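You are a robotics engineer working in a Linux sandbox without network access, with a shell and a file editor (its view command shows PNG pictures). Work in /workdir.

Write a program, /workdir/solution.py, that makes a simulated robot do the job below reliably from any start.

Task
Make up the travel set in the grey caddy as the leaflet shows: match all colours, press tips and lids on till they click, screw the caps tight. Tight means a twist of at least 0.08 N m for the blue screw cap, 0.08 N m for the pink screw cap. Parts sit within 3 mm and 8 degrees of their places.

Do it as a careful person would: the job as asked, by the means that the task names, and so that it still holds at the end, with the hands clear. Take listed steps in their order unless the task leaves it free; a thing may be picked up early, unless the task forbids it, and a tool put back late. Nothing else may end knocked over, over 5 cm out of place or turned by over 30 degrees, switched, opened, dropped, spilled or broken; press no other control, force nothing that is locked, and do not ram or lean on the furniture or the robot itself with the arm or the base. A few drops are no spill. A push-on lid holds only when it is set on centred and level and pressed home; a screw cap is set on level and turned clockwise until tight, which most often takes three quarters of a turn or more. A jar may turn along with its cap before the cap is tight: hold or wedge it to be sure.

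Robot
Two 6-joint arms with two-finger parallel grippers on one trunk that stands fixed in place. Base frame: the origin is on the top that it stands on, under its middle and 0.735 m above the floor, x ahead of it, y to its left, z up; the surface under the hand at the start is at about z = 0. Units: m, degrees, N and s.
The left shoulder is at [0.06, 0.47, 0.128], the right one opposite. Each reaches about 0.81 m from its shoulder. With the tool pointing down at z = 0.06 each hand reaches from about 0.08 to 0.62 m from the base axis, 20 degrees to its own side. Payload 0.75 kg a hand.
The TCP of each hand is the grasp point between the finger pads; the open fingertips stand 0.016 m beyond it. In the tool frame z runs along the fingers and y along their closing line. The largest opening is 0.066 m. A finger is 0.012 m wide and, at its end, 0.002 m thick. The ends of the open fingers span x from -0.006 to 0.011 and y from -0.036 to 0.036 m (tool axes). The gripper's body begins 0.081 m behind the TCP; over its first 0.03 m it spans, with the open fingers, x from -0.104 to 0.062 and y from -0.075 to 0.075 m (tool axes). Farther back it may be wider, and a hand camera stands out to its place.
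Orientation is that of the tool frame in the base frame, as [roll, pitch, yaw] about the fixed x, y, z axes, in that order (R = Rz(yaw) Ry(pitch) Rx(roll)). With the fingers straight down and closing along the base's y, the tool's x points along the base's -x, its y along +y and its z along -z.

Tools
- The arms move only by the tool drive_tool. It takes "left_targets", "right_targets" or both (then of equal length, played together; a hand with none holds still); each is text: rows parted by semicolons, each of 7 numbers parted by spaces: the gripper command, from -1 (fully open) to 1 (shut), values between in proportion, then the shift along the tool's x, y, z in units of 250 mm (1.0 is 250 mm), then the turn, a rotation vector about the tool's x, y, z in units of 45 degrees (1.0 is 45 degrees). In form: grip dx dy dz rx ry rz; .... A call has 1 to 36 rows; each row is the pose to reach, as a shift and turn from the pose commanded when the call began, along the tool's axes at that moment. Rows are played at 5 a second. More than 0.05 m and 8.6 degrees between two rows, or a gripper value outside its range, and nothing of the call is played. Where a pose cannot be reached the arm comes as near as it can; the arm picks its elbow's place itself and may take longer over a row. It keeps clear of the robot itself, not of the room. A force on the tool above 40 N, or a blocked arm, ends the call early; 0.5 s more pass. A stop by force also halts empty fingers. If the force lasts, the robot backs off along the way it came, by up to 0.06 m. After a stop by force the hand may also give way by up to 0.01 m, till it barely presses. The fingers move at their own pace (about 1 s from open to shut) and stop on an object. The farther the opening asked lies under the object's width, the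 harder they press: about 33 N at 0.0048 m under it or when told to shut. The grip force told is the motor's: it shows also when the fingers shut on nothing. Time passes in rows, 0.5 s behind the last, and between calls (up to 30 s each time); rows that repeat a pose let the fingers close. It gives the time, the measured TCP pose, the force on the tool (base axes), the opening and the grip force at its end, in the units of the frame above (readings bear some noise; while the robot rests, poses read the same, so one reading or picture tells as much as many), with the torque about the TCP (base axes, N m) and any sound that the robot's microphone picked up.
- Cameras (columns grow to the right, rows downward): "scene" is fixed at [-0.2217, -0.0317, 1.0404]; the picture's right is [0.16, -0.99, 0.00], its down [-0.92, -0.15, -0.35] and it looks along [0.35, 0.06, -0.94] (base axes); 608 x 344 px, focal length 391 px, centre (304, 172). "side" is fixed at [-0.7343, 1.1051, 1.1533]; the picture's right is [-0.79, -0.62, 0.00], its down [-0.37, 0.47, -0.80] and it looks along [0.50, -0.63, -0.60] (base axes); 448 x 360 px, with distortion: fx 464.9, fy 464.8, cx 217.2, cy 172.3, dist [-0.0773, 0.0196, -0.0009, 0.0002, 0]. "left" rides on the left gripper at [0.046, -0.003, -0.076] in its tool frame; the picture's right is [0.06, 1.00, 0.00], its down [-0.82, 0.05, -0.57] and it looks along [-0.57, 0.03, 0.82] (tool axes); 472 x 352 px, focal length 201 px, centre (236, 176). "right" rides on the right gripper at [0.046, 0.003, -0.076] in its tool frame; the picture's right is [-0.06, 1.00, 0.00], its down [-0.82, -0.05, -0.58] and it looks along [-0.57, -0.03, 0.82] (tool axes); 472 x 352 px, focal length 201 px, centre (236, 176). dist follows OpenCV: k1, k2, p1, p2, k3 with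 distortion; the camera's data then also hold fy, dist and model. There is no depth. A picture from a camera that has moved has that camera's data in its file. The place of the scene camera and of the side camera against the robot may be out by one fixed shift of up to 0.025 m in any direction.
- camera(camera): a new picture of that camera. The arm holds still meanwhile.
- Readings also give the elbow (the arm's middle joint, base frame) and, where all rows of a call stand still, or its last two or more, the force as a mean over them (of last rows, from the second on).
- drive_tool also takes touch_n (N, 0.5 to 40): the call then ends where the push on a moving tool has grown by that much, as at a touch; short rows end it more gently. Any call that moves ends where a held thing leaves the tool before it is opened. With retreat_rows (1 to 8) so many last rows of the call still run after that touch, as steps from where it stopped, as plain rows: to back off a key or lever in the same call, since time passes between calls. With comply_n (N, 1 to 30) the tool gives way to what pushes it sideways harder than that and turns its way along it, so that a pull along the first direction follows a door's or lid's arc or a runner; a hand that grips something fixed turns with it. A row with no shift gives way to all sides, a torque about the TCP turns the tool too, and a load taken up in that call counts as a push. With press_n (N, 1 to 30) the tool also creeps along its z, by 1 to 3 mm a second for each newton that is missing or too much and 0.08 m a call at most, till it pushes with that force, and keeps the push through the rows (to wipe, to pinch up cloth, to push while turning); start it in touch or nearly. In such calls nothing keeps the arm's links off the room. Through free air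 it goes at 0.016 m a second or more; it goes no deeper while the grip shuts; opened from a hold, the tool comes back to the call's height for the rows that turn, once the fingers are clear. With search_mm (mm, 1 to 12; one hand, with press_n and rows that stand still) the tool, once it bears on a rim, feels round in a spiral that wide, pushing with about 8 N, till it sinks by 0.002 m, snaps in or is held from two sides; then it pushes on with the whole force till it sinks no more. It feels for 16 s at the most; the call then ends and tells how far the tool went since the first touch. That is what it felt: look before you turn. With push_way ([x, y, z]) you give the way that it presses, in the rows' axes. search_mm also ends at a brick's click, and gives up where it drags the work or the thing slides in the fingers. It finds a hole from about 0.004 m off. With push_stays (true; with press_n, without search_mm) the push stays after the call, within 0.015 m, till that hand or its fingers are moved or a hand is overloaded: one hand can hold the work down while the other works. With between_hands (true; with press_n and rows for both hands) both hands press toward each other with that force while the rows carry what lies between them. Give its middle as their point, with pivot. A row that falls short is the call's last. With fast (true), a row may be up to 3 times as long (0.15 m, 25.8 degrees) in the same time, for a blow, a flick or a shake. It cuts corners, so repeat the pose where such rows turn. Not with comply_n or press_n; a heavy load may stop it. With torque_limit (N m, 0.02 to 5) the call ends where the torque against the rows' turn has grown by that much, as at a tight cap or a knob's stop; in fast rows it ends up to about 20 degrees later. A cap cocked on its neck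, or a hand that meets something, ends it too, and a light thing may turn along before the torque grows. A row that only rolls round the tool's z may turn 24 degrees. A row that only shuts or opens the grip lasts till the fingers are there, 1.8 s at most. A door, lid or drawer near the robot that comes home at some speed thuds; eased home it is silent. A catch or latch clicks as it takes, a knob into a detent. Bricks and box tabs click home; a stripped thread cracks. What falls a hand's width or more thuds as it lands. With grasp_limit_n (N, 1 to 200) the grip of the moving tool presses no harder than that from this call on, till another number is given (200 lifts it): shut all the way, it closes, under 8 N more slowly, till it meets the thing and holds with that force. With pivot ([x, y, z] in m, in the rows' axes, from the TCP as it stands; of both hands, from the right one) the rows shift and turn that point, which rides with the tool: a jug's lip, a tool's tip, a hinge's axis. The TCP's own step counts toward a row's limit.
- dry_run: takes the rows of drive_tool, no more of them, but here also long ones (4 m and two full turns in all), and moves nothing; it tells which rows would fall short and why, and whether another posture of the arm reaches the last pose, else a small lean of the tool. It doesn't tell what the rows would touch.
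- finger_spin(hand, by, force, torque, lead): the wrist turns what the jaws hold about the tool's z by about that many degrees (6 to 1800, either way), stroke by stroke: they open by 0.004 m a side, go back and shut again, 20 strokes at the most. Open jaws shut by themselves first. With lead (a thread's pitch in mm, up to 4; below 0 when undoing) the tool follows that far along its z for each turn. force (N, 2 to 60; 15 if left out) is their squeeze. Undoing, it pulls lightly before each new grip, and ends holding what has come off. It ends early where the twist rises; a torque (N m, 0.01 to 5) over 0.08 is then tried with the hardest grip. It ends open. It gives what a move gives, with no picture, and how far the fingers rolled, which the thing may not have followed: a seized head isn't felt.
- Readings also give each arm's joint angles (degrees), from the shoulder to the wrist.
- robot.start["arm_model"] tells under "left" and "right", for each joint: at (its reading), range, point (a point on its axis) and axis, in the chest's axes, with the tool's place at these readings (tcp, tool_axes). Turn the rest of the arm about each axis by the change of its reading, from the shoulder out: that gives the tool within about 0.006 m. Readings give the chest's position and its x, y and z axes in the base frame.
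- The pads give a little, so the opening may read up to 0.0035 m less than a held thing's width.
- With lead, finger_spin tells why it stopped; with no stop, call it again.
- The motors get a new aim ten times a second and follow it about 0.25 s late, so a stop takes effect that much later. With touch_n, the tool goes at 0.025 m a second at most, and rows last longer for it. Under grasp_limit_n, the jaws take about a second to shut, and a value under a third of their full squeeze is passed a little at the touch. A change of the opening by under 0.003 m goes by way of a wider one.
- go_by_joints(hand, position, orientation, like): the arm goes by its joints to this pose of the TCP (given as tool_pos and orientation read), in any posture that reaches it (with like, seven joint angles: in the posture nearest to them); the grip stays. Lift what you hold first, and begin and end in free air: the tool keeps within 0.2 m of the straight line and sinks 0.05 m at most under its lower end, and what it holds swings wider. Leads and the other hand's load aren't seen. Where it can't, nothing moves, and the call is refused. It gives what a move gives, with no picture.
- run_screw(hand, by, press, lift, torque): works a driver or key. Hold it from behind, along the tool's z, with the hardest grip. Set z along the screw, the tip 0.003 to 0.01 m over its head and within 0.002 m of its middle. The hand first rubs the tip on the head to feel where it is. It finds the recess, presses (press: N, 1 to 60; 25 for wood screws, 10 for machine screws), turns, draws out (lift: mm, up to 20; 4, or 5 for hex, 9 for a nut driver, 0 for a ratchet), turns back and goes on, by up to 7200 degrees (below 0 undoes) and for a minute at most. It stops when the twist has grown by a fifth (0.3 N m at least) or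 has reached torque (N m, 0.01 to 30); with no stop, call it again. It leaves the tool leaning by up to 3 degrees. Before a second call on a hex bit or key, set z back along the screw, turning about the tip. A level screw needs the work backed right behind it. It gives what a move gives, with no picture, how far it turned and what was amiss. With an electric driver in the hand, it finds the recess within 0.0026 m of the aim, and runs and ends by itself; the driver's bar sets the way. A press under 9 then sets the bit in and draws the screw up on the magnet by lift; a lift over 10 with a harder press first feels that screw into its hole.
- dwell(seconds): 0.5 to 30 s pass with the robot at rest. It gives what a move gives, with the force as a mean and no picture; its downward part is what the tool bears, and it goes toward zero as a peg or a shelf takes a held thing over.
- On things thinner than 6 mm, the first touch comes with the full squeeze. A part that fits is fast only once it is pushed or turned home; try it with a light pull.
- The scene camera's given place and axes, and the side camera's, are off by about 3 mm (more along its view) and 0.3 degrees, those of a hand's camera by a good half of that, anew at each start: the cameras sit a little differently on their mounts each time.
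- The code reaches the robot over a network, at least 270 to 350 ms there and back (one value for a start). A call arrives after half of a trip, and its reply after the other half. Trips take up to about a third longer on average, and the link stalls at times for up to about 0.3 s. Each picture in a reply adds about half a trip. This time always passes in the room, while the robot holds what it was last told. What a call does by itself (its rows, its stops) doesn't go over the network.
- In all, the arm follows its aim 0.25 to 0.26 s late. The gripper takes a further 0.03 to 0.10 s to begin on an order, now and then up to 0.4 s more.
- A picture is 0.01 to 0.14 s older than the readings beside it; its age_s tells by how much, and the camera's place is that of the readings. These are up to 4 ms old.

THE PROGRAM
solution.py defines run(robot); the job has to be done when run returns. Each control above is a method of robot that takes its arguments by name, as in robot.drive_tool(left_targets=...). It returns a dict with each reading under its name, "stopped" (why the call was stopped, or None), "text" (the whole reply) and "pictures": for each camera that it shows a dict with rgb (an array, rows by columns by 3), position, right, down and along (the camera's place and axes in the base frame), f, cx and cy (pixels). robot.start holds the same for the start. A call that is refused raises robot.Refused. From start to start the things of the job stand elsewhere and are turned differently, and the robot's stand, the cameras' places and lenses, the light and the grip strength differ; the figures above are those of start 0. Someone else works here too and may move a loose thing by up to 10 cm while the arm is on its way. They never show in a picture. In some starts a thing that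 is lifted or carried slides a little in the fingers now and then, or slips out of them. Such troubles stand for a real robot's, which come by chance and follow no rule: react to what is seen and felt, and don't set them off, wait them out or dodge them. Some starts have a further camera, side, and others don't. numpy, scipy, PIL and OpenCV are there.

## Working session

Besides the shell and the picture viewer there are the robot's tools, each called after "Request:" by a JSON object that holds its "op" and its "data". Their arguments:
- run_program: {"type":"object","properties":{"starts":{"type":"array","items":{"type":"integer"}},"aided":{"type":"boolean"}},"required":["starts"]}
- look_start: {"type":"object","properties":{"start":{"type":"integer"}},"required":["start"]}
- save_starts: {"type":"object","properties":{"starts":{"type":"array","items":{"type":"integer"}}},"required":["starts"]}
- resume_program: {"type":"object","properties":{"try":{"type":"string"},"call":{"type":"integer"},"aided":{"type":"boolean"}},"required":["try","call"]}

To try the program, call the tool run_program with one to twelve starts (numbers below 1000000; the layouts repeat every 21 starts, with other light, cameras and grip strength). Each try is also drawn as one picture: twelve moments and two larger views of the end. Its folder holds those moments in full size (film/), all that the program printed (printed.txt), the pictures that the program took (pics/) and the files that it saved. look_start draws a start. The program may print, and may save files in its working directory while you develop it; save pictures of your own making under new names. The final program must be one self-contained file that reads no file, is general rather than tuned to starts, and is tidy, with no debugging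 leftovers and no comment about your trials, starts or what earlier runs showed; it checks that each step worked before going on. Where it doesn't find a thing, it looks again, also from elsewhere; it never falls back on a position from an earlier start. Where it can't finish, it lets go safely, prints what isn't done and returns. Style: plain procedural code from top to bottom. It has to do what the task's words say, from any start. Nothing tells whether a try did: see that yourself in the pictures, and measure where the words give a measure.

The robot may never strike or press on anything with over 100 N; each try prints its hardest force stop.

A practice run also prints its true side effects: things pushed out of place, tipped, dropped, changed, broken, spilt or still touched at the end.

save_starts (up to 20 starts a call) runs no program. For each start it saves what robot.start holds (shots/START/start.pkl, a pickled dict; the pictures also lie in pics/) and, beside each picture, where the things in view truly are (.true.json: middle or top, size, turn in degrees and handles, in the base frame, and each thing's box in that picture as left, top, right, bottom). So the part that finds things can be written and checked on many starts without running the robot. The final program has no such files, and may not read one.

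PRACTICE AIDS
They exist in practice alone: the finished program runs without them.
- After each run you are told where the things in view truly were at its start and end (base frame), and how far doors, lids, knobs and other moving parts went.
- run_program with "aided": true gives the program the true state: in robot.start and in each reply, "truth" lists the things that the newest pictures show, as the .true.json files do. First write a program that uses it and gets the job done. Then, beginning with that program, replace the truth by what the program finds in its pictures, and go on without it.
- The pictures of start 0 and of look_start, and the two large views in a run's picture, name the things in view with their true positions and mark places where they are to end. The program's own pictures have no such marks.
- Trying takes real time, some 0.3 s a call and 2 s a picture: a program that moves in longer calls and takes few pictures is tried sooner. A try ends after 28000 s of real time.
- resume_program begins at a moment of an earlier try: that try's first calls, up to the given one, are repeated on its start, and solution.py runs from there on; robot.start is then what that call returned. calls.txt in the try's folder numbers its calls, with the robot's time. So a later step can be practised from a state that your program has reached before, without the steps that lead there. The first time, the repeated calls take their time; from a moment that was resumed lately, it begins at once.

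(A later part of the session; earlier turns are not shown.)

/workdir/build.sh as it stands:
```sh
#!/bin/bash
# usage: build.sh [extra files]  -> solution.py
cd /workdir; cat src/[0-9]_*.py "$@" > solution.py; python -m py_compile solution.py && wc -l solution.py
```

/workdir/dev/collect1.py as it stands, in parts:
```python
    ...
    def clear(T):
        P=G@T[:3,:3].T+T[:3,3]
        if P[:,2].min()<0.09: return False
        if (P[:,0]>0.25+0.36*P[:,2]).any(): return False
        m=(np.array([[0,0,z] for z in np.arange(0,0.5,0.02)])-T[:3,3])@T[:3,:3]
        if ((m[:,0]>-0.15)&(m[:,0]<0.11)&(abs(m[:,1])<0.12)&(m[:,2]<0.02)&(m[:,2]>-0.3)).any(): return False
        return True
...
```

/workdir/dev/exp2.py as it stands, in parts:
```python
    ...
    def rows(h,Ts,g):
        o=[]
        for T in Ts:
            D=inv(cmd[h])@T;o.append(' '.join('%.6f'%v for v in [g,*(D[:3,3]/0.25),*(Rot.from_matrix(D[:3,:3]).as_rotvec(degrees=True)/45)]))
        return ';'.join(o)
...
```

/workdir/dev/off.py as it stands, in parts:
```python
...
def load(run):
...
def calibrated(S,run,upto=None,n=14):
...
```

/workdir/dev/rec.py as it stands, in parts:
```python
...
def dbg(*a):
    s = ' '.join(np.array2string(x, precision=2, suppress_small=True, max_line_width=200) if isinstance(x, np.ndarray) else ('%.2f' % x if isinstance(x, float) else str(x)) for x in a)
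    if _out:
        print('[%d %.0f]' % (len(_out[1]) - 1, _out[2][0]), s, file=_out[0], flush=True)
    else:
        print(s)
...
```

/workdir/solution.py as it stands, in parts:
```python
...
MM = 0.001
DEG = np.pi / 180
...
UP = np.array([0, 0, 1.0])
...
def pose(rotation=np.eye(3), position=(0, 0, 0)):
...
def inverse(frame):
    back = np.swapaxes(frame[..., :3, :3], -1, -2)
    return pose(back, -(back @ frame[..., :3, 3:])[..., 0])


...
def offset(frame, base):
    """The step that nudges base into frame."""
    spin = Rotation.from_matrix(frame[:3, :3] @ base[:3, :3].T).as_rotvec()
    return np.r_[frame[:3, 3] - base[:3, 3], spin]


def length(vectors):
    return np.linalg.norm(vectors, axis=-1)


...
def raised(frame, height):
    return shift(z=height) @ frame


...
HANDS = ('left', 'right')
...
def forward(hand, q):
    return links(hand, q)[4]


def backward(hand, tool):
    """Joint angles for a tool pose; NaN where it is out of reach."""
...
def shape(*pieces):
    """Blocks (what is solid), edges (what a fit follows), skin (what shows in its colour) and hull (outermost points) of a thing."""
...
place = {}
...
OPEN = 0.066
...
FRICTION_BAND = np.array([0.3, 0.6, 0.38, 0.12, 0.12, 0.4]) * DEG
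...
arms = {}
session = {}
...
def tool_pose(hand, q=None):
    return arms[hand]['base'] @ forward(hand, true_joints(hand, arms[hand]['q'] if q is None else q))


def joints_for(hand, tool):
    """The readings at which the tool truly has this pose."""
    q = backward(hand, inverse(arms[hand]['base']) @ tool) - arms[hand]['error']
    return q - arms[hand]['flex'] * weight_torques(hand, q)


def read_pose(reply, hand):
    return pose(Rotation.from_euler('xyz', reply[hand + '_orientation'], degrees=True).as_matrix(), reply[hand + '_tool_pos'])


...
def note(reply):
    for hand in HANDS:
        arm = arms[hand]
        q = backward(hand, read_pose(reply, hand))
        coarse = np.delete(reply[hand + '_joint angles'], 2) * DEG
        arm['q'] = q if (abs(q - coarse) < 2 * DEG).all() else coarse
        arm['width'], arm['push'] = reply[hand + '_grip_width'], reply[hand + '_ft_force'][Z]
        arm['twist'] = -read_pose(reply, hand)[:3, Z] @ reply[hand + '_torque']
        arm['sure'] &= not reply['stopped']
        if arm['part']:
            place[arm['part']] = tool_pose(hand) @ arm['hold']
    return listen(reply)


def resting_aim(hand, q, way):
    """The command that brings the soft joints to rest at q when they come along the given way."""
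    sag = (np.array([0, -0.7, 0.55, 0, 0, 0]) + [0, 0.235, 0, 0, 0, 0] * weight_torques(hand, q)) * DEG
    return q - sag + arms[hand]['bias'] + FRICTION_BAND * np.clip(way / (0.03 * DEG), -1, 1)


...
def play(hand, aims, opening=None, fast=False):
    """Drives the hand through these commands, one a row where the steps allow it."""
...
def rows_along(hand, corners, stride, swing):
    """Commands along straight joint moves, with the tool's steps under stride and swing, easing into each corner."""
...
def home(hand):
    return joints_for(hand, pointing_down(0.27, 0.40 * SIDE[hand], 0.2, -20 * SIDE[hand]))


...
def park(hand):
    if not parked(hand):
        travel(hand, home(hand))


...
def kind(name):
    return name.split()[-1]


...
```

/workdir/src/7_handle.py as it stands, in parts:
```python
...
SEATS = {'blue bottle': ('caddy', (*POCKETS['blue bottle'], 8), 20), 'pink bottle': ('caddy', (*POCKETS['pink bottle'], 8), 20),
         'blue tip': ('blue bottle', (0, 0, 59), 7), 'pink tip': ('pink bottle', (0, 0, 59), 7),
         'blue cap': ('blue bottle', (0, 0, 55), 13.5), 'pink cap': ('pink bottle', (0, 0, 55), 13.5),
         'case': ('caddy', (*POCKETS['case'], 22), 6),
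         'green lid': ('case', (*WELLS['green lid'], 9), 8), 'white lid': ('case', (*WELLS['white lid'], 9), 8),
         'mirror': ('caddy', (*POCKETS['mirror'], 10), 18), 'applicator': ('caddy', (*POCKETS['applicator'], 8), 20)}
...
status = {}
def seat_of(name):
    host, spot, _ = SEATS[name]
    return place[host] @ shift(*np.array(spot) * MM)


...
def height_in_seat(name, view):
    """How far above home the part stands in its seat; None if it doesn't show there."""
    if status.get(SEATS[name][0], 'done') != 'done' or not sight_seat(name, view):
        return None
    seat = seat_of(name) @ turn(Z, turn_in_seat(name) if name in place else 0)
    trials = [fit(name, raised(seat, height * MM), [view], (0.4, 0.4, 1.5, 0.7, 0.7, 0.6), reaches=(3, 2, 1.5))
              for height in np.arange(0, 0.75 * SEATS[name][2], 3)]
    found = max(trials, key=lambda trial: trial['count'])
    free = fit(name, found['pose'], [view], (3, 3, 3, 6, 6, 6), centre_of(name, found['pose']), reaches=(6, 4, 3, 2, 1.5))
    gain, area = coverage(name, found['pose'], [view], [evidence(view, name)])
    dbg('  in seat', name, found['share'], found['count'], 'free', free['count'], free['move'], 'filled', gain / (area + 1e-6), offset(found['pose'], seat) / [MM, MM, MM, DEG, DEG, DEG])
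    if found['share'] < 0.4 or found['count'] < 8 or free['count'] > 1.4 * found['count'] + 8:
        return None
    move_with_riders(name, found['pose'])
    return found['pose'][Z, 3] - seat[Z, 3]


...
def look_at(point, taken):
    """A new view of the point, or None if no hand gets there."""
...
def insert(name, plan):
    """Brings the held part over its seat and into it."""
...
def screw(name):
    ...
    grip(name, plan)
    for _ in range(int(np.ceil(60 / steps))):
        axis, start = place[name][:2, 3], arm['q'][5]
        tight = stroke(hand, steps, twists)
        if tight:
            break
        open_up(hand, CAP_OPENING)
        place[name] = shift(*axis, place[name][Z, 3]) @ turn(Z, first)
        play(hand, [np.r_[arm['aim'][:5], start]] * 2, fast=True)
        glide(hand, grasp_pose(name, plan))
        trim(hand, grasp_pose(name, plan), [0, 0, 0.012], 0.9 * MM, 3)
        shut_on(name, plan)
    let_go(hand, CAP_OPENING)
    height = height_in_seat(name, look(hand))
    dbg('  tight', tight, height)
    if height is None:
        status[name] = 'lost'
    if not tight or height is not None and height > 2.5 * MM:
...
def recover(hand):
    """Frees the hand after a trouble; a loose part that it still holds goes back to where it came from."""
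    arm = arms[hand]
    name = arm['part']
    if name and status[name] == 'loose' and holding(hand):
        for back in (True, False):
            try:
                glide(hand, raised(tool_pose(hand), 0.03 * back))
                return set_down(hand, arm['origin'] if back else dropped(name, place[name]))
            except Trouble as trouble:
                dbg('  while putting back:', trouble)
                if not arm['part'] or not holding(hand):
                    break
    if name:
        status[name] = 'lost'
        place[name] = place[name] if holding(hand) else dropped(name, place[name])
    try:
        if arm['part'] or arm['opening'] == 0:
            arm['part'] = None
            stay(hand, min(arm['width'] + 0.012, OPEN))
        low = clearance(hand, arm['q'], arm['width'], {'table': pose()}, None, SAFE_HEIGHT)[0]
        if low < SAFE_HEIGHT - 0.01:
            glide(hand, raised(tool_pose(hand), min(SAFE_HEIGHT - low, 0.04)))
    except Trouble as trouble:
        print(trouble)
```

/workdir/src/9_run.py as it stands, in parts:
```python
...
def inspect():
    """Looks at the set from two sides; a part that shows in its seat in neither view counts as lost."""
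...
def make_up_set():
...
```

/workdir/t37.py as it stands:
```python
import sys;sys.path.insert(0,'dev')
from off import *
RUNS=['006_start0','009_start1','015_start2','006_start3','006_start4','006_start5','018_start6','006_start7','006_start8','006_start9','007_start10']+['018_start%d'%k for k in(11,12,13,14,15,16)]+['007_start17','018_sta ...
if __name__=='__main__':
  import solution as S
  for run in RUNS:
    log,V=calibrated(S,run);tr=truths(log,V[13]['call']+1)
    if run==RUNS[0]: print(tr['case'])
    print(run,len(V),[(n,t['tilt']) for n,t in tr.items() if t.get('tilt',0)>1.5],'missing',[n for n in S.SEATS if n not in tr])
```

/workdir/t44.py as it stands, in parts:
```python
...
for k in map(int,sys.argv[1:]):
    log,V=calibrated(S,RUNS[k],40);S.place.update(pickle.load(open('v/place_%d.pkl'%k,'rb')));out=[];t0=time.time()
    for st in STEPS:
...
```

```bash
        arms[hand] = {'sure': False, 'bias': np.zeros(6), 'balance': np.ones(3, np.float32), 'opening': OPEN, 'part': None,
                      'mount': mount, 'given mount': mount}
    forget_errors()
    note(robot.start)


def forget_errors():
    for arm in arms.values():
        arm.update(error=np.zeros(6), flex=np.zeros(6), base=pose())


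def survey_pictures(step_aside):
    views = []
    for hand in sorted(HANDS, key=lambda hand: -abs(tool_pose(hand)[Y, 3])):
        travel(hand, home(hand), OPEN)
    for hand in HANDS:
        for spot in SURVEY:
            mirrored = np.multiply(np.add(spot, (0, step_aside, 0, 0, 0, 0)), (1, -1, 1, -1, 1, -1) if hand == 'left' else 1)
            try:
                travel(hand, joints_for(hand, pointing_down(*mirrored)))
                stay(hand)
                views.append(look(hand))
            except Trouble as trouble:
                print(trouble)
        travel(hand, home(hand))
    return views


def survey():
    """Looks over the table with both hands, learns the arms' errors from the caddy, and finds everything."""
    for step_aside in (0, 0.03, -0.03):
        forget_errors()
        views = survey_pictures(step_aside)
        for hand in HANDS:
            learn_mount(hand, views)
        balance_colours(views)
        sightings = sight_caddy(views)
        if len(sightings) < 4:
            continue
        sightings = sight_caddy(views, [calibrate(sightings)])
        place['caddy'] = calibrate(sightings)
        dbg('misses', np.array([sighting['miss'] for sighting in sightings]))
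        good = [sighting['view']['hand'] for sighting in sightings if sighting['miss'] < 6]
        if min(map(good.count, HANDS)) >= 3 and len(good) >= len(sightings) - 2:
            break
    if 'caddy' not in place:
        raise Trouble('the caddy is not to be seen')
    locate_fixtures([prepare(view) for view in views])
    for name in LOOSE:
        found = locate(name, views)
        if found:
            place[name], status[name] = found['pose'], 'loose' if convincing(found) else 'lost'
        dbg('found', name, status[name], found and (middle_of(name, found['pose']) / MM, lean(found['pose']) / DEG, found['share'], found['filled']))


def ready(name):
    """Whether the part is still to be done, and what must come before it is."""
    before = name.replace('cap', 'tip') if kind(name) == 'cap' else SEATS[name][0]
    return status[name] != 'done' and status.get(before, 'done') == 'done'


def in_the_way(name):
    """The loose part that lies closest by this one or its seat, if any lies close and has not been moved yet."""
    points = np.vstack([mapped(frame, SHAPES[name]['hull']) for frame in (place[name], seat_of(name))])
    gaps = {other: distance(points, {other: place[other]}, 0.03).min() for other in LOOSE
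            if other != name and status[other] == 'loose' and other not in session['moved']}
    return min((other for other in gaps if gaps[other] < 0.025), key=gaps.get, default=None)


def work_on(name, make_room):
    """Goes on with a part from however it stands, till it is done or there is trouble."""
    try:
        for _ in range(5):
            dbg('== ', name, status[name])
            if status[name] == 'lost':
                hunt(name)
            elif status[name] == 'loose' and make_room and in_the_way(name):
                deliver(in_the_way(name), aside=True)
            elif status[name] == 'loose':
                deliver(name)
            elif status[name] == 'started' and kind(name) == 'cap':
                screw(name)
            elif status[name] == 'started':
                push_again(name)
            dbg_truth(name)
            if status[name] == 'done':
                break
    except Trouble as trouble:
        print('%s: %s' % (name, trouble))
        dbg('TROUBLE', name, trouble)
        for hand in HANDS:
            recover(hand)


def inspect():
    """Looks at the set from two sides; a part that shows in its seat in neither view counts as lost."""
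    views, doubtful = [], [name for name in SEATS if status[name] == 'done' and status[name.replace('tip', 'cap')] == 'done' and kind(name) != 'tip']
    for _ in range(3):
        view = look_at(place['caddy'][:3, 3] + 0.04 * UP, views)
        if view and doubtful:
            views.append(view)
            doubtful = [name for name in doubtful if not judge(name, view) or status[name] != 'done' and status.update({name: 'done'}) is None]
        if not doubtful:
            break
    dbg('doubtful', doubtful)
    status.update(dict.fromkeys(doubtful, 'lost'))


def make_up_set():
    for round_number in range(2):
        for step in STEPS:
            for attempt in range(6 - 3 * round_number):
                for name in filter(ready, step):
                    work_on(name, attempt in (2, 4))
            dbg_checkpoint(step[0])
        if not round_number:
            inspect()


def run(robot):
    begin(robot)
    try:
        survey()
        dbg_checkpoint('survey')
        make_up_set()
    except Trouble as trouble:
        print(trouble)
    for hand in sorted(HANDS, key=parked):
        try:
            park(hand)
        except Trouble as trouble:
            print(trouble)
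    missing = [name for name in SEATS if status[name] != 'done']
    print('Not done: ' + ', '.join(missing) if missing else 'The travel set is made up.')
EOF
python - <<'EOF'
p='/workdir/src/5_find.py'
s=open(p).read()
s=s.replace("""            place[name] = held[k]['pose']""","""            place[name], status[name] = held[k]['pose'], 'loose'""")
open(p,'w').write(s)
EOF
cat > dev/aid.py <<'EOF'

NAMES={'travel caddy':'caddy','flat lens case':'case','pocket mirror':'mirror','lens applicator':'applicator','travel set leaflet':'leaflet','first travel set parts board':'left board','second travel set parts board':'right board'}
def short(n): return NAMES.get(n) or n.split()[0]+' '+n.split()[-1]
def all_truth():
    d={}
    for e in _out[1] if _out else ():
        for t in e[2].get('truth') or []: d[short(t['name'])]=t
    return d
def rel(name,plan,way=np.array([1.,0,0])):
    o=offset(place[name],mouth_of(name,plan));A=np.array([way,np.cross(UP,way),[0,0,1]]);return np.r_[A@o[:3]/MM,A@o[3:]/DEG]
def dbg_truth(name):
    tr=all_truth()
    if name in tr and 'caddy' in tr:
        c=tr['caddy'];t=tr[name];p=mapped(inverse(shift(*c['centre'][:2],0)@turn(Z,c['yaw']*DEG)),np.array(t['centre'],float))/MM
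        dbg('  TRUTH',name,status[name],'in caddy',p[:2],t['foot_top_z'],'yaw',t['yaw']-c['yaw'],'tilt',t.get('tilt',0))
def dbg_checkpoint(tag):
    if not _out: return
    dbg('CHECKPOINT',tag,'call',len(_out[1])-1)
    _pickle.dump((arms,place,status,{k:v for k,v in session.items() if k not in('robot',)}),open('ck_%s.pkl'%tag.replace(' ','_'),'wb'))
def restore(robot,run,tag):
    a,p,st,s=_pickle.load(open('/workdir/runs/%s/ck_%s.pkl'%(run,tag.replace(' ','_')),'rb'))
    arms.update(a);place.clear();place.update(p);status.update(st);session.update(s,robot=robot)
EOF
./build.sh dev/rec.py dev/aid.py && python -m pyflakes solution.py 2>/dev/null | head; sed -i 's/via %s tilt %d %s/via %s tilt %d/; s/,np.array(P\[.parts.\],float))/)/' t44.py && timeout 550 python t44.py 7 18 9 6 13
```

```text
2119 solution.py
7 23s 
    blue tip (190,47) tilt 104: left cost 10.1 slant 120 via [331. 353.] tilt 104 4s
    blue tip (340,360) tilt 104: left cost 4.4 slant 84  5s
    pink cap (269,245) tilt 89: left cost 2.2 slant 60  6s
18 25s 
    pink tip (264,98) tilt 103: left cost 12.5 slant -108 via [308. 320.] tilt 104 9s
    pink tip (320,320) tilt 104: left cost 4.5 slant 72  6s
9 13s 
    blue tip (17,212) tilt 104: left cost 4.1 slant 84  5s
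6 21s 
    blue bottle (42,237) tilt 89: left cost 2.1 slant 60  3s
    pink bottle (-34,334) tilt 92: left cost 5.0 slant 96 via [335. 399.] tilt 90 5s
    pink bottle (360,420) tilt 90: left cost 2.1 slant 48  5s
13 19s 
    blue bottle (274,224) tilt 47: left cost 4.4 slant -48 via [340. 360.] tilt 0 5s
    blue bottle (340,360) tilt 0: left cost 0.0 slant 0  0s
    blue tip (9,252) tilt 104: left cost 3.5 slant 72  5s
```

```bash
cd /workdir && python - <<'EOF'
p='/workdir/src/7_handle.py'
s=open(p).read()
s=s.replace("""        play(hand, [np.r_[arm['aim'][:5], start]] * 2, fast=True)
""","""        back = np.r_[arm['aim'][:5], start]
        play(hand, rows_along(hand, [arm['aim'], back], 0.05, 22 * DEG) + [back], fast=True)
""")
open(p,'w').write(s)
p='/workdir/src/9_run.py'
s=open(p).read()
a=s.index("def inspect():");b=s.index("def make_up_set")
s=s[:a]+'''def inspect():
    """Looks at the set from up to three sides; a part that shows at home in none of the views is looked for anew."""
    views, doubtful = [], [name for name in SEATS if status[name] == 'done' and kind(name) != 'tip']
    while doubtful and len(views) < 3:
        view = look_at(place['caddy'][:3, 3] + 0.04 * UP, views)
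        if not view:
            return
        views.append(view)
        heights = {name: height_in_seat(name, view) for name in doubtful}
        doubtful = [name for name in doubtful if heights[name] is None or heights[name] > 2.5 * MM]
        dbg('doubtful', doubtful)
    status.update(dict.fromkeys(doubtful, 'lost'))


'''+s[b:]
open(p,'w').write(s)
EOF
cat > mock.py <<'EOF'
"Runs the job logic on a perfect stand-in robot with stubbed vision."
from t37 import *
import solution as S
from solution import *
import os,traceback
VERB=os.environ.get('V')
lines=[]
S.dbg=(lambda *a:print(*a)) if VERB else (lambda *a: lines.append(a) if a and a[0] in('TROUBLE','PLAN','SCREW','  while putting back:') else 0)
class Fake:
    class Refused(Exception): pass
    def __init__(s): s.q={h:arms[h]['q'].copy() for h in HANDS};s.cmd={h:forward(h,resting_aim(h,s.q[h],0)) for h in HANDS};s.w={h:OPEN for h in HANDS};s.t=0;s.obj=0;s.text='';s.turned=0;s.twist=0.05;s.calls=0
    def reply(s):
        r={'stopped':None,'text':s.text};s.text='';s.calls+=1
        for h in HANDS:
            T=forward(h,s.q[h]);r.update({h+'_tool_pos':T[:3,3],h+'_orientation':Rotation.from_matrix(T[:3,:3]).as_euler('xyz',degrees=True),h+'_joint angles':np.insert(s.q[h]/DEG,2,0),h+'_grip_width':s.w[h],h+'_ft_force':np.zeros(3),h+'_torque':np.array([0,0,s.twist])})
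        return r
    def settle(s,h):
        a=backward(h,s.cmd[h]);q=a.copy();b=arms[h]['bias'];arms[h]['bias']=np.zeros(6)
        for _ in range(3): q=q+a-resting_aim(h,q,0)
        arms[h]['bias']=b;old=s.q[h];q=q-np.clip(q-old,-FRICTION_BAND,FRICTION_BAND)
        n=arms[h]['part']
        if n and status[n]!='done':
            T=tool_pose(h,q)@arms[h]['hold']
            if SEATS[n][0] in place and length((T-seat_of(n))[:2,3])<0.012:
                floor=seat_of(n)[2,3]+(max(0,6.5*MM*(1-s.turned/720)) if kind(n)=='cap' else 0)
                if T[2,3]<floor:
                    if kind(n) in('tip','lid') and floor-T[2,3]>0.004: s.text='heard: snap'
                    q=joints_for(h,raised(T,floor-T[2,3])@inverse(arms[h]['hold']))
                if kind(n)=='cap': s.turned+=abs(q[5]-old[5])/DEG*(status[n]=='started');s.twist=0.2 if s.turned>720 else 0.05
            if kind(n)!='cap' or status[n]=='loose': s.turned=0;s.twist=0.05
        s.q[h]=q
    def go_by_joints(s,hand,position,like,orientation):
        s.cmd[hand]=pose(Rotation.from_euler('xyz',orientation,degrees=True).as_matrix(),position);s.settle(hand);s.t+=2;return s.reply()
    def drive_tool(s,fast=False,**k):
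        (key,text),=k.items();h=key.split('_')[0];rows=np.array([r.split() for r in text.split(';')],float);assert 1<=len(rows)<=36 and np.isfinite(rows).all()
        Ts=pose(Rotation.from_rotvec(rows[:,4:]*45,degrees=True).as_matrix(),rows[:,1:4]*0.25);last=pose()
        for T in Ts:
            o=offset(T,last);last=T
            if length(o[:3])>0.05*(3 if fast else 1) or length(o[3:])>8.6*DEG*(3 if fast else 1): raise s.Refused('step')
        s.cmd[h]=s.cmd[h]@Ts[-1];o=(1-rows[-1,0])/2*OPEN;s.w[h]=o if o>1e-4 else s.obj;s.settle(h);s.t+=0.85+0.2*len(rows);return s.reply()
def fake_look(hand):
    session['robot'].t+=0.5;session['looks']=session.get('looks',0)+1
    return {'hand':hand,'tool':tool_pose(hand),'camera':tool_pose(hand)@arms[hand]['mount']}
real_fit=S.fit
def fake_fit(name,expected,views,*a,**k): return {'pose':expected,'share':0.9,'count':50.,'total':55.,'move':np.zeros(6)}
real_shut=S.shut_on
def shut(name,plan): session['robot'].obj=(plan['pinch'][3]-1.3)*MM;real_shut(name,plan)
real={n:getattr(S,n) for n in('look','fit','evidence','coverage','shut_on')}
for k in map(int,sys.argv[1:]):
    for n,f in real.items(): setattr(S,n,f)
    log,V=calibrated(S,RUNS[k],40);place.update(pickle.load(open('v/place_%d.pkl'%k,'rb')));status.update(dict.fromkeys(SEATS,'loose'))
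    S.look=fake_look;S.fit=fake_fit;S.evidence=lambda *a:0;S.coverage=lambda n,f,*a:(-length(f[...,:3,3]-place[n][:3,3]),np.ones(f.shape[:-2]));S.shut_on=shut
    for h in HANDS: arms[h].update(q=home(h),sure=False)
    R=session['robot']=Fake();lines.clear();t0=time.time()
    try:
        S.make_up_set()
        for h in HANDS: park(h)
    except Exception: traceback.print_exc()
    print(k,'sim %.0f s, %d calls, %d looks, cpu %.0f'%(R.t,R.calls,session['looks'],time.time()-t0),[n for n in status if status[n]!='done'],[l[1:] for l in lines if l[0] not in('PLAN','SCREW')],[l[2::2] for l in lines if l[0]=='SCREW'],flush=True)
EOF
./build.sh dev/rec.py dev/aid.py && timeout 550 python mock.py 0 1 2
```

```text
2120 solution.py
0 sim 600 s, 329 calls, 99 looks, cpu 21 [] [] [('left', np.int64(13)), ('left', np.int64(13))]
1 sim 595 s, 327 calls, 99 looks, cpu 18 [] [] [('left', np.int64(13)), ('left', np.int64(13))]
2 sim 616 s, 332 calls, 99 looks, cpu 17 [] [] [('left', np.int64(13)), ('left', np.int64(13))]
```

```bash
cd /workdir && cp solution.py /tmp/sol_mock.py && (timeout 1500 python mock.py 3 4 5 6 7 8 9 10 11 12 13 14 15 16 17 18 19 > v/mock.txt 2>&1 &) ; sleep 5
```

```text
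(no output)
```

Request:
{"op": "run_program", "data": {"starts": [0,1,2,3], "aided": true}}

```text
start 0: the program ran to its end; ended at 908 s after 624 calls; force stops 0; side effects: none; picture: runs/019_start0/film.png
truly, at the start (base frame, m): travel caddy middle [0.13, -0.046, 0.014], turned -90.0 degrees; blue dropper bottle middle [0.154, 0.168, 0.041], turned -92.0 degrees; pink dropper bottle middle [0.218, 0.138, 0.041], turned -52.0 degrees; flat lens case middle [0.088, -0.326, 0.017], turned -17.0 degrees; pocket mirror middle [0.206, -0.245, 0.037], turned -90.0 degrees; lens applicator middle [0.191, 0.175, 0.038], turned -83.0 degrees; blue screw cap middle [0.242, -0.016, 0.016], turned 165.0 degrees; pink dropper tip middle [0.233, 0.184, 0.012], turned 163.0 degrees; pink screw cap middle [0.226, 0.383, 0.016], turned 120.0 degrees; white press lid middle [0.153, -0.167, 0.014], turned -132.0 degrees; green press lid middle [-0.004, -0.104, 0.006], turned 149.0 degrees; travel set leaflet middle [0.391, -0.043, 0.133], turned -85.0 degrees; first travel set parts board middle [0.126, 0.167, 0.01], turned -83.0 degrees; second travel set parts board middle [0.14, -0.245, 0.011], turned -90.0 degrees
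truly, at the end (base frame, m): travel caddy middle [0.13, -0.045, 0.014], turned -90.0 degrees; blue dropper bottle middle [0.154, 0.011, 0.041], turned 178.0 degrees; pink dropper bottle middle [0.154, -0.043, 0.041], turned -93.0 degrees; flat lens case middle [0.104, -0.016, 0.031], turned -90.0 degrees; pocket mirror middle [0.156, -0.097, 0.039], turned -90.0 degrees; lens applicator middle [0.105, -0.097, 0.038], turned 101.0 degrees; blue screw cap middle [0.154, 0.011, 0.079], turned 23.0 degrees; pink screw cap middle [0.154, -0.043, 0.079], turned 170.0 degrees; white press lid middle [0.104, 0.002, 0.037], turned -66.0 degrees; green press lid middle [0.104, -0.034, 0.037], turned -128.0 degrees; second travel set parts board middle [0.14, -0.245, 0.011], turned -90.0 degrees; first travel set parts board middle [0.126, 0.168, 0.01], turned -83.0 degrees; travel set leaflet middle [0.391, -0.043, 0.133], turned -85.0 degrees
The travel set is made up.

start 1: the program ran to its end; ended at 917 s after 629 calls; force stops 0; side effects: none; picture: runs/019_start1/film.png
truly, at the start (base frame, m): travel caddy middle [0.14, -0.04, 0.014], turned -90.0 degrees; blue dropper bottle middle [0.23, 0.122, 0.041], turned 160.0 degrees; pink dropper bottle middle [-0.036, 0.183, 0.033], turned -28.0 degrees; flat lens case middle [0.023, -0.208, 0.012], turned -138.0 degrees; pocket mirror middle [0.214, -0.271, 0.037], turned -79.0 degrees; lens applicator middle [0.205, 0.175, 0.038], turned -90.0 degrees; blue dropper tip middle [0.168, 0.222, 0.02], turned -150.0 degrees; blue screw cap middle [0.173, 0.102, 0.024], turned 53.0 degrees; pink dropper tip middle [0.05, 0.331, 0.012], turned 135.0 degrees; pink screw cap middle [0.211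, 0.254, 0.024], turned -35.0 degrees; white press lid middle [-0.004, -0.35, 0.006], turned 178.0 degrees; green press lid middle [0.237, 0.002, 0.006], turned 152.0 degrees; travel set leaflet middle [0.382, -0.03, 0.133], turned -91.0 degrees; first travel set parts board middle [0.14, 0.175, 0.01], turned -90.0 degrees; second travel set parts board middle [0.149, -0.284, 0.011], turned -79.0 degrees
truly, at the end (base frame, m): travel caddy middle [0.146, -0.047, 0.014], turned -88.0 degrees; blue dropper bottle middle [0.168, 0.009, 0.041], turned -90.0 degrees; pink dropper bottle middle [0.17, -0.045, 0.041], turned 92.0 degrees; flat lens case middle [0.119, -0.019, 0.031], turned -89.0 degrees; pocket mirror middle [0.173, -0.099, 0.039], turned -87.0 degrees; lens applicator middle [0.123, -0.1, 0.038], turned -95.0 degrees; blue dropper tip middle [0.168, 0.009, 0.079], turned -118.0 degrees; blue screw cap middle [0.168, 0.009, 0.079], turned -45.0 degrees; pink dropper tip middle [0.05, 0.331, 0.012], turned 135.0 degrees; pink screw cap middle [0.21, 0.255, 0.024], turned -35.0 degrees; white press lid middle [0.119, -0.001, 0.037], turned 8.0 degrees; green press lid middle [0.12, -0.037, 0.037], turned -60.0 degrees; second travel set parts board middle [0.151, -0.283, 0.011], turned -79.0 degrees; first travel set parts board middle [0.14, 0.176, 0.01], turned -90.0 degrees; travel set leaflet middle [0.382, -0.03, 0.133], turned -91.0 degrees
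pink tip: the pink tip lies otherwise than it seemed
pink tip: the pink tip lies otherwise than it seemed
pink tip: the pink tip lies otherwise than it seemed
pink tip: the left arm was stopped: out of reach
pink tip: the pink tip lies otherwise than it seemed
pink tip: the pink tip lies otherwise than it seemed
case: the right arm was stopped: out of reach
case: the case lies otherwise than it seemed
white lid: the white lid does not go in
pink tip: the pink tip lies otherwise than it seemed
pink tip: the pink tip lies otherwise than it seemed
pink tip: the pink tip lies otherwise than it seemed
Not done: pink tip, pink cap

start 2: the program ran to its end; ended at 1356 s after 902 calls; force stops 0; side effects: none; picture: runs/019_start2/film.png
truly, at the start (base frame, m): travel caddy middle [0.137, -0.044, 0.014], turned -84.0 degrees; blue dropper bottle middle [0.137, 0.098, 0.041], turned 47.0 degrees; pink dropper bottle middle [0.043, 0.226, 0.041], turned 75.0 degrees; flat lens case middle [0.256, -0.341, 0.009], turned -110.0 degrees; pocket mirror middle [0.206, -0.245, 0.037], turned -90.0 degrees; lens applicator middle [0.205, 0.175, 0.038], turned -90.0 degrees; blue dropper tip middle [0.23, -0.038, 0.012], turned -80.0 degrees; blue screw cap middle [0.223, 0.237, 0.024], turned 46.0 degrees; pink dropper tip middle [0.231, -0.083, 0.012], turned -170.0 degrees; pink screw cap middle [0.118, 0.209, 0.024], turned 149.0 degrees; white press lid middle [-0.011, -0.106, 0.006], turned -77.0 degrees; green press lid middle [-0.031, -0.173, 0.006], turned 129.0 degrees; travel set leaflet middle [0.359, -0.035, 0.133], turned -90.0 degrees; first travel set parts board middle [0.14, 0.175, 0.01], turned -90.0 degrees; second travel set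 parts board middle [0.14, -0.245, 0.011], turned -90.0 degrees
truly, at the end (base frame, m): travel caddy middle [0.141, -0.04, 0.014], turned -84.0 degrees; blue dropper bottle middle [0.16, 0.018, 0.041], turned -175.0 degrees; pink dropper bottle middle [0.165, -0.035, 0.041], turned -175.0 degrees; flat lens case middle [0.113, -0.014, 0.031], turned -84.0 degrees; pocket mirror middle [0.161, -0.09, 0.03], turned -88.0 degrees; lens applicator middle [0.122, -0.094, 0.038], turned 92.0 degrees; blue dropper tip middle [0.16, 0.018, 0.079], turned -175.0 degrees; blue screw cap middle [0.16, 0.018, 0.079], turned 27.0 degrees; pink dropper tip middle [0.165, -0.035, 0.079], turned 178.0 degrees; pink screw cap middle [0.165, -0.035, 0.079], turned 160.0 degrees; white press lid middle [0.112, 0.004, 0.037], turned 94.0 degrees; green press lid middle [0.115, -0.032, 0.037], turned -42.0 degrees; second travel set parts board middle [0.136, -0.245, 0.011], turned -90.0 degrees; first travel set parts board middle [0.14, 0.177, 0.01], turned -89.0 degrees; travel set leaflet middle [0.359, -0.035, 0.133], turned -90.0 degrees
green lid: the green lid is not where it was
white lid: the white lid lies otherwise than it seemed
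mirror: the mirror does not go in
mirror: the mirror lies otherwise than it seemed
mirror: the mirror does not go in
applicator: the applicator does not go in
The travel set is made up.

start 3: the program ran to its end; ended at 912 s after 594 calls; force stops 1, the hardest at 44 N; side effects: none; picture: runs/019_start3/film.png
truly, at the start (base frame, m): travel caddy middle [0.188, -0.048, 0.014], turned 102.0 degrees; blue dropper bottle middle [0.309, 0.238, 0.033], turned -150.0 degrees; pink dropper bottle middle [0.205, 0.135, 0.041], turned -153.0 degrees; flat lens case middle [0.015, -0.224, 0.013], turned 31.0 degrees; pocket mirror middle [0.206, -0.245, 0.037], turned -90.0 degrees; lens applicator middle [0.205, 0.175, 0.038], turned -90.0 degrees; blue dropper tip middle [0.168, 0.286, 0.012], turned 87.0 degrees; blue screw cap middle [0.086, 0.336, 0.016], turned 75.0 degrees; pink dropper tip middle [0.218, 0.296, 0.012], turned -39.0 degrees; pink screw cap middle [0.061, 0.242, 0.024], turned 101.0 degrees; white press lid middle [0.378, -0.32, 0.006], turned 58.0 degrees; green press lid middle [0.112, -0.189, 0.014], turned 116.0 degrees; travel set leaflet middle [0.37, -0.04, 0.133], turned -90.0 degrees; first travel set parts board middle [0.14, 0.175, 0.01], turned -90.0 degrees; second travel set parts board middle [0.14, -0.245, 0.011], turned -90.0 degrees
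truly, at the end (base frame, m): travel caddy middle [0.187, -0.049, 0.014], turned 100.0 degrees; blue dropper bottle middle [0.174, -0.108, 0.041], turned -80.0 degrees; pink dropper bottle middle [0.164, -0.055, 0.041], turned -82.0 degrees; flat lens case middle [0.219, -0.072, 0.031], turned 100.0 degrees; pocket mirror middle [0.152, -0.002, 0.039], turned 101.0 degrees; lens applicator middle [0.201, 0.007, 0.038], turned 155.0 degrees; blue dropper tip middle [0.174, -0.108, 0.079], turned 141.0 degrees; blue screw cap middle [0.174, -0.108, 0.079], turned -126.0 degrees; pink dropper tip middle [0.164, -0.055, 0.079], turned -56.0 degrees; pink screw cap middle [0.164, -0.055, 0.079], turned -132.0 degrees; white press lid middle [0.222, -0.09, 0.037], turned 164.0 degrees; green press lid middle [0.215, -0.054, 0.037], turned 176.0 degrees; second travel set parts board middle [0.139, -0.245, 0.011], turned -90.0 degrees; first travel set parts board middle [0.139, 0.176, 0.01], turned -90.0 degrees; travel set leaflet middle [0.37, -0.04, 0.133], turned -90.0 degrees
case: the right arm was stopped: stopped in row 2 (right hand): the force on the tool passed its limit at 44 N (the readings are from after the stop); the commanded pose is now the measured one
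mirror: the mirror does not go in
The travel set is made up.
```

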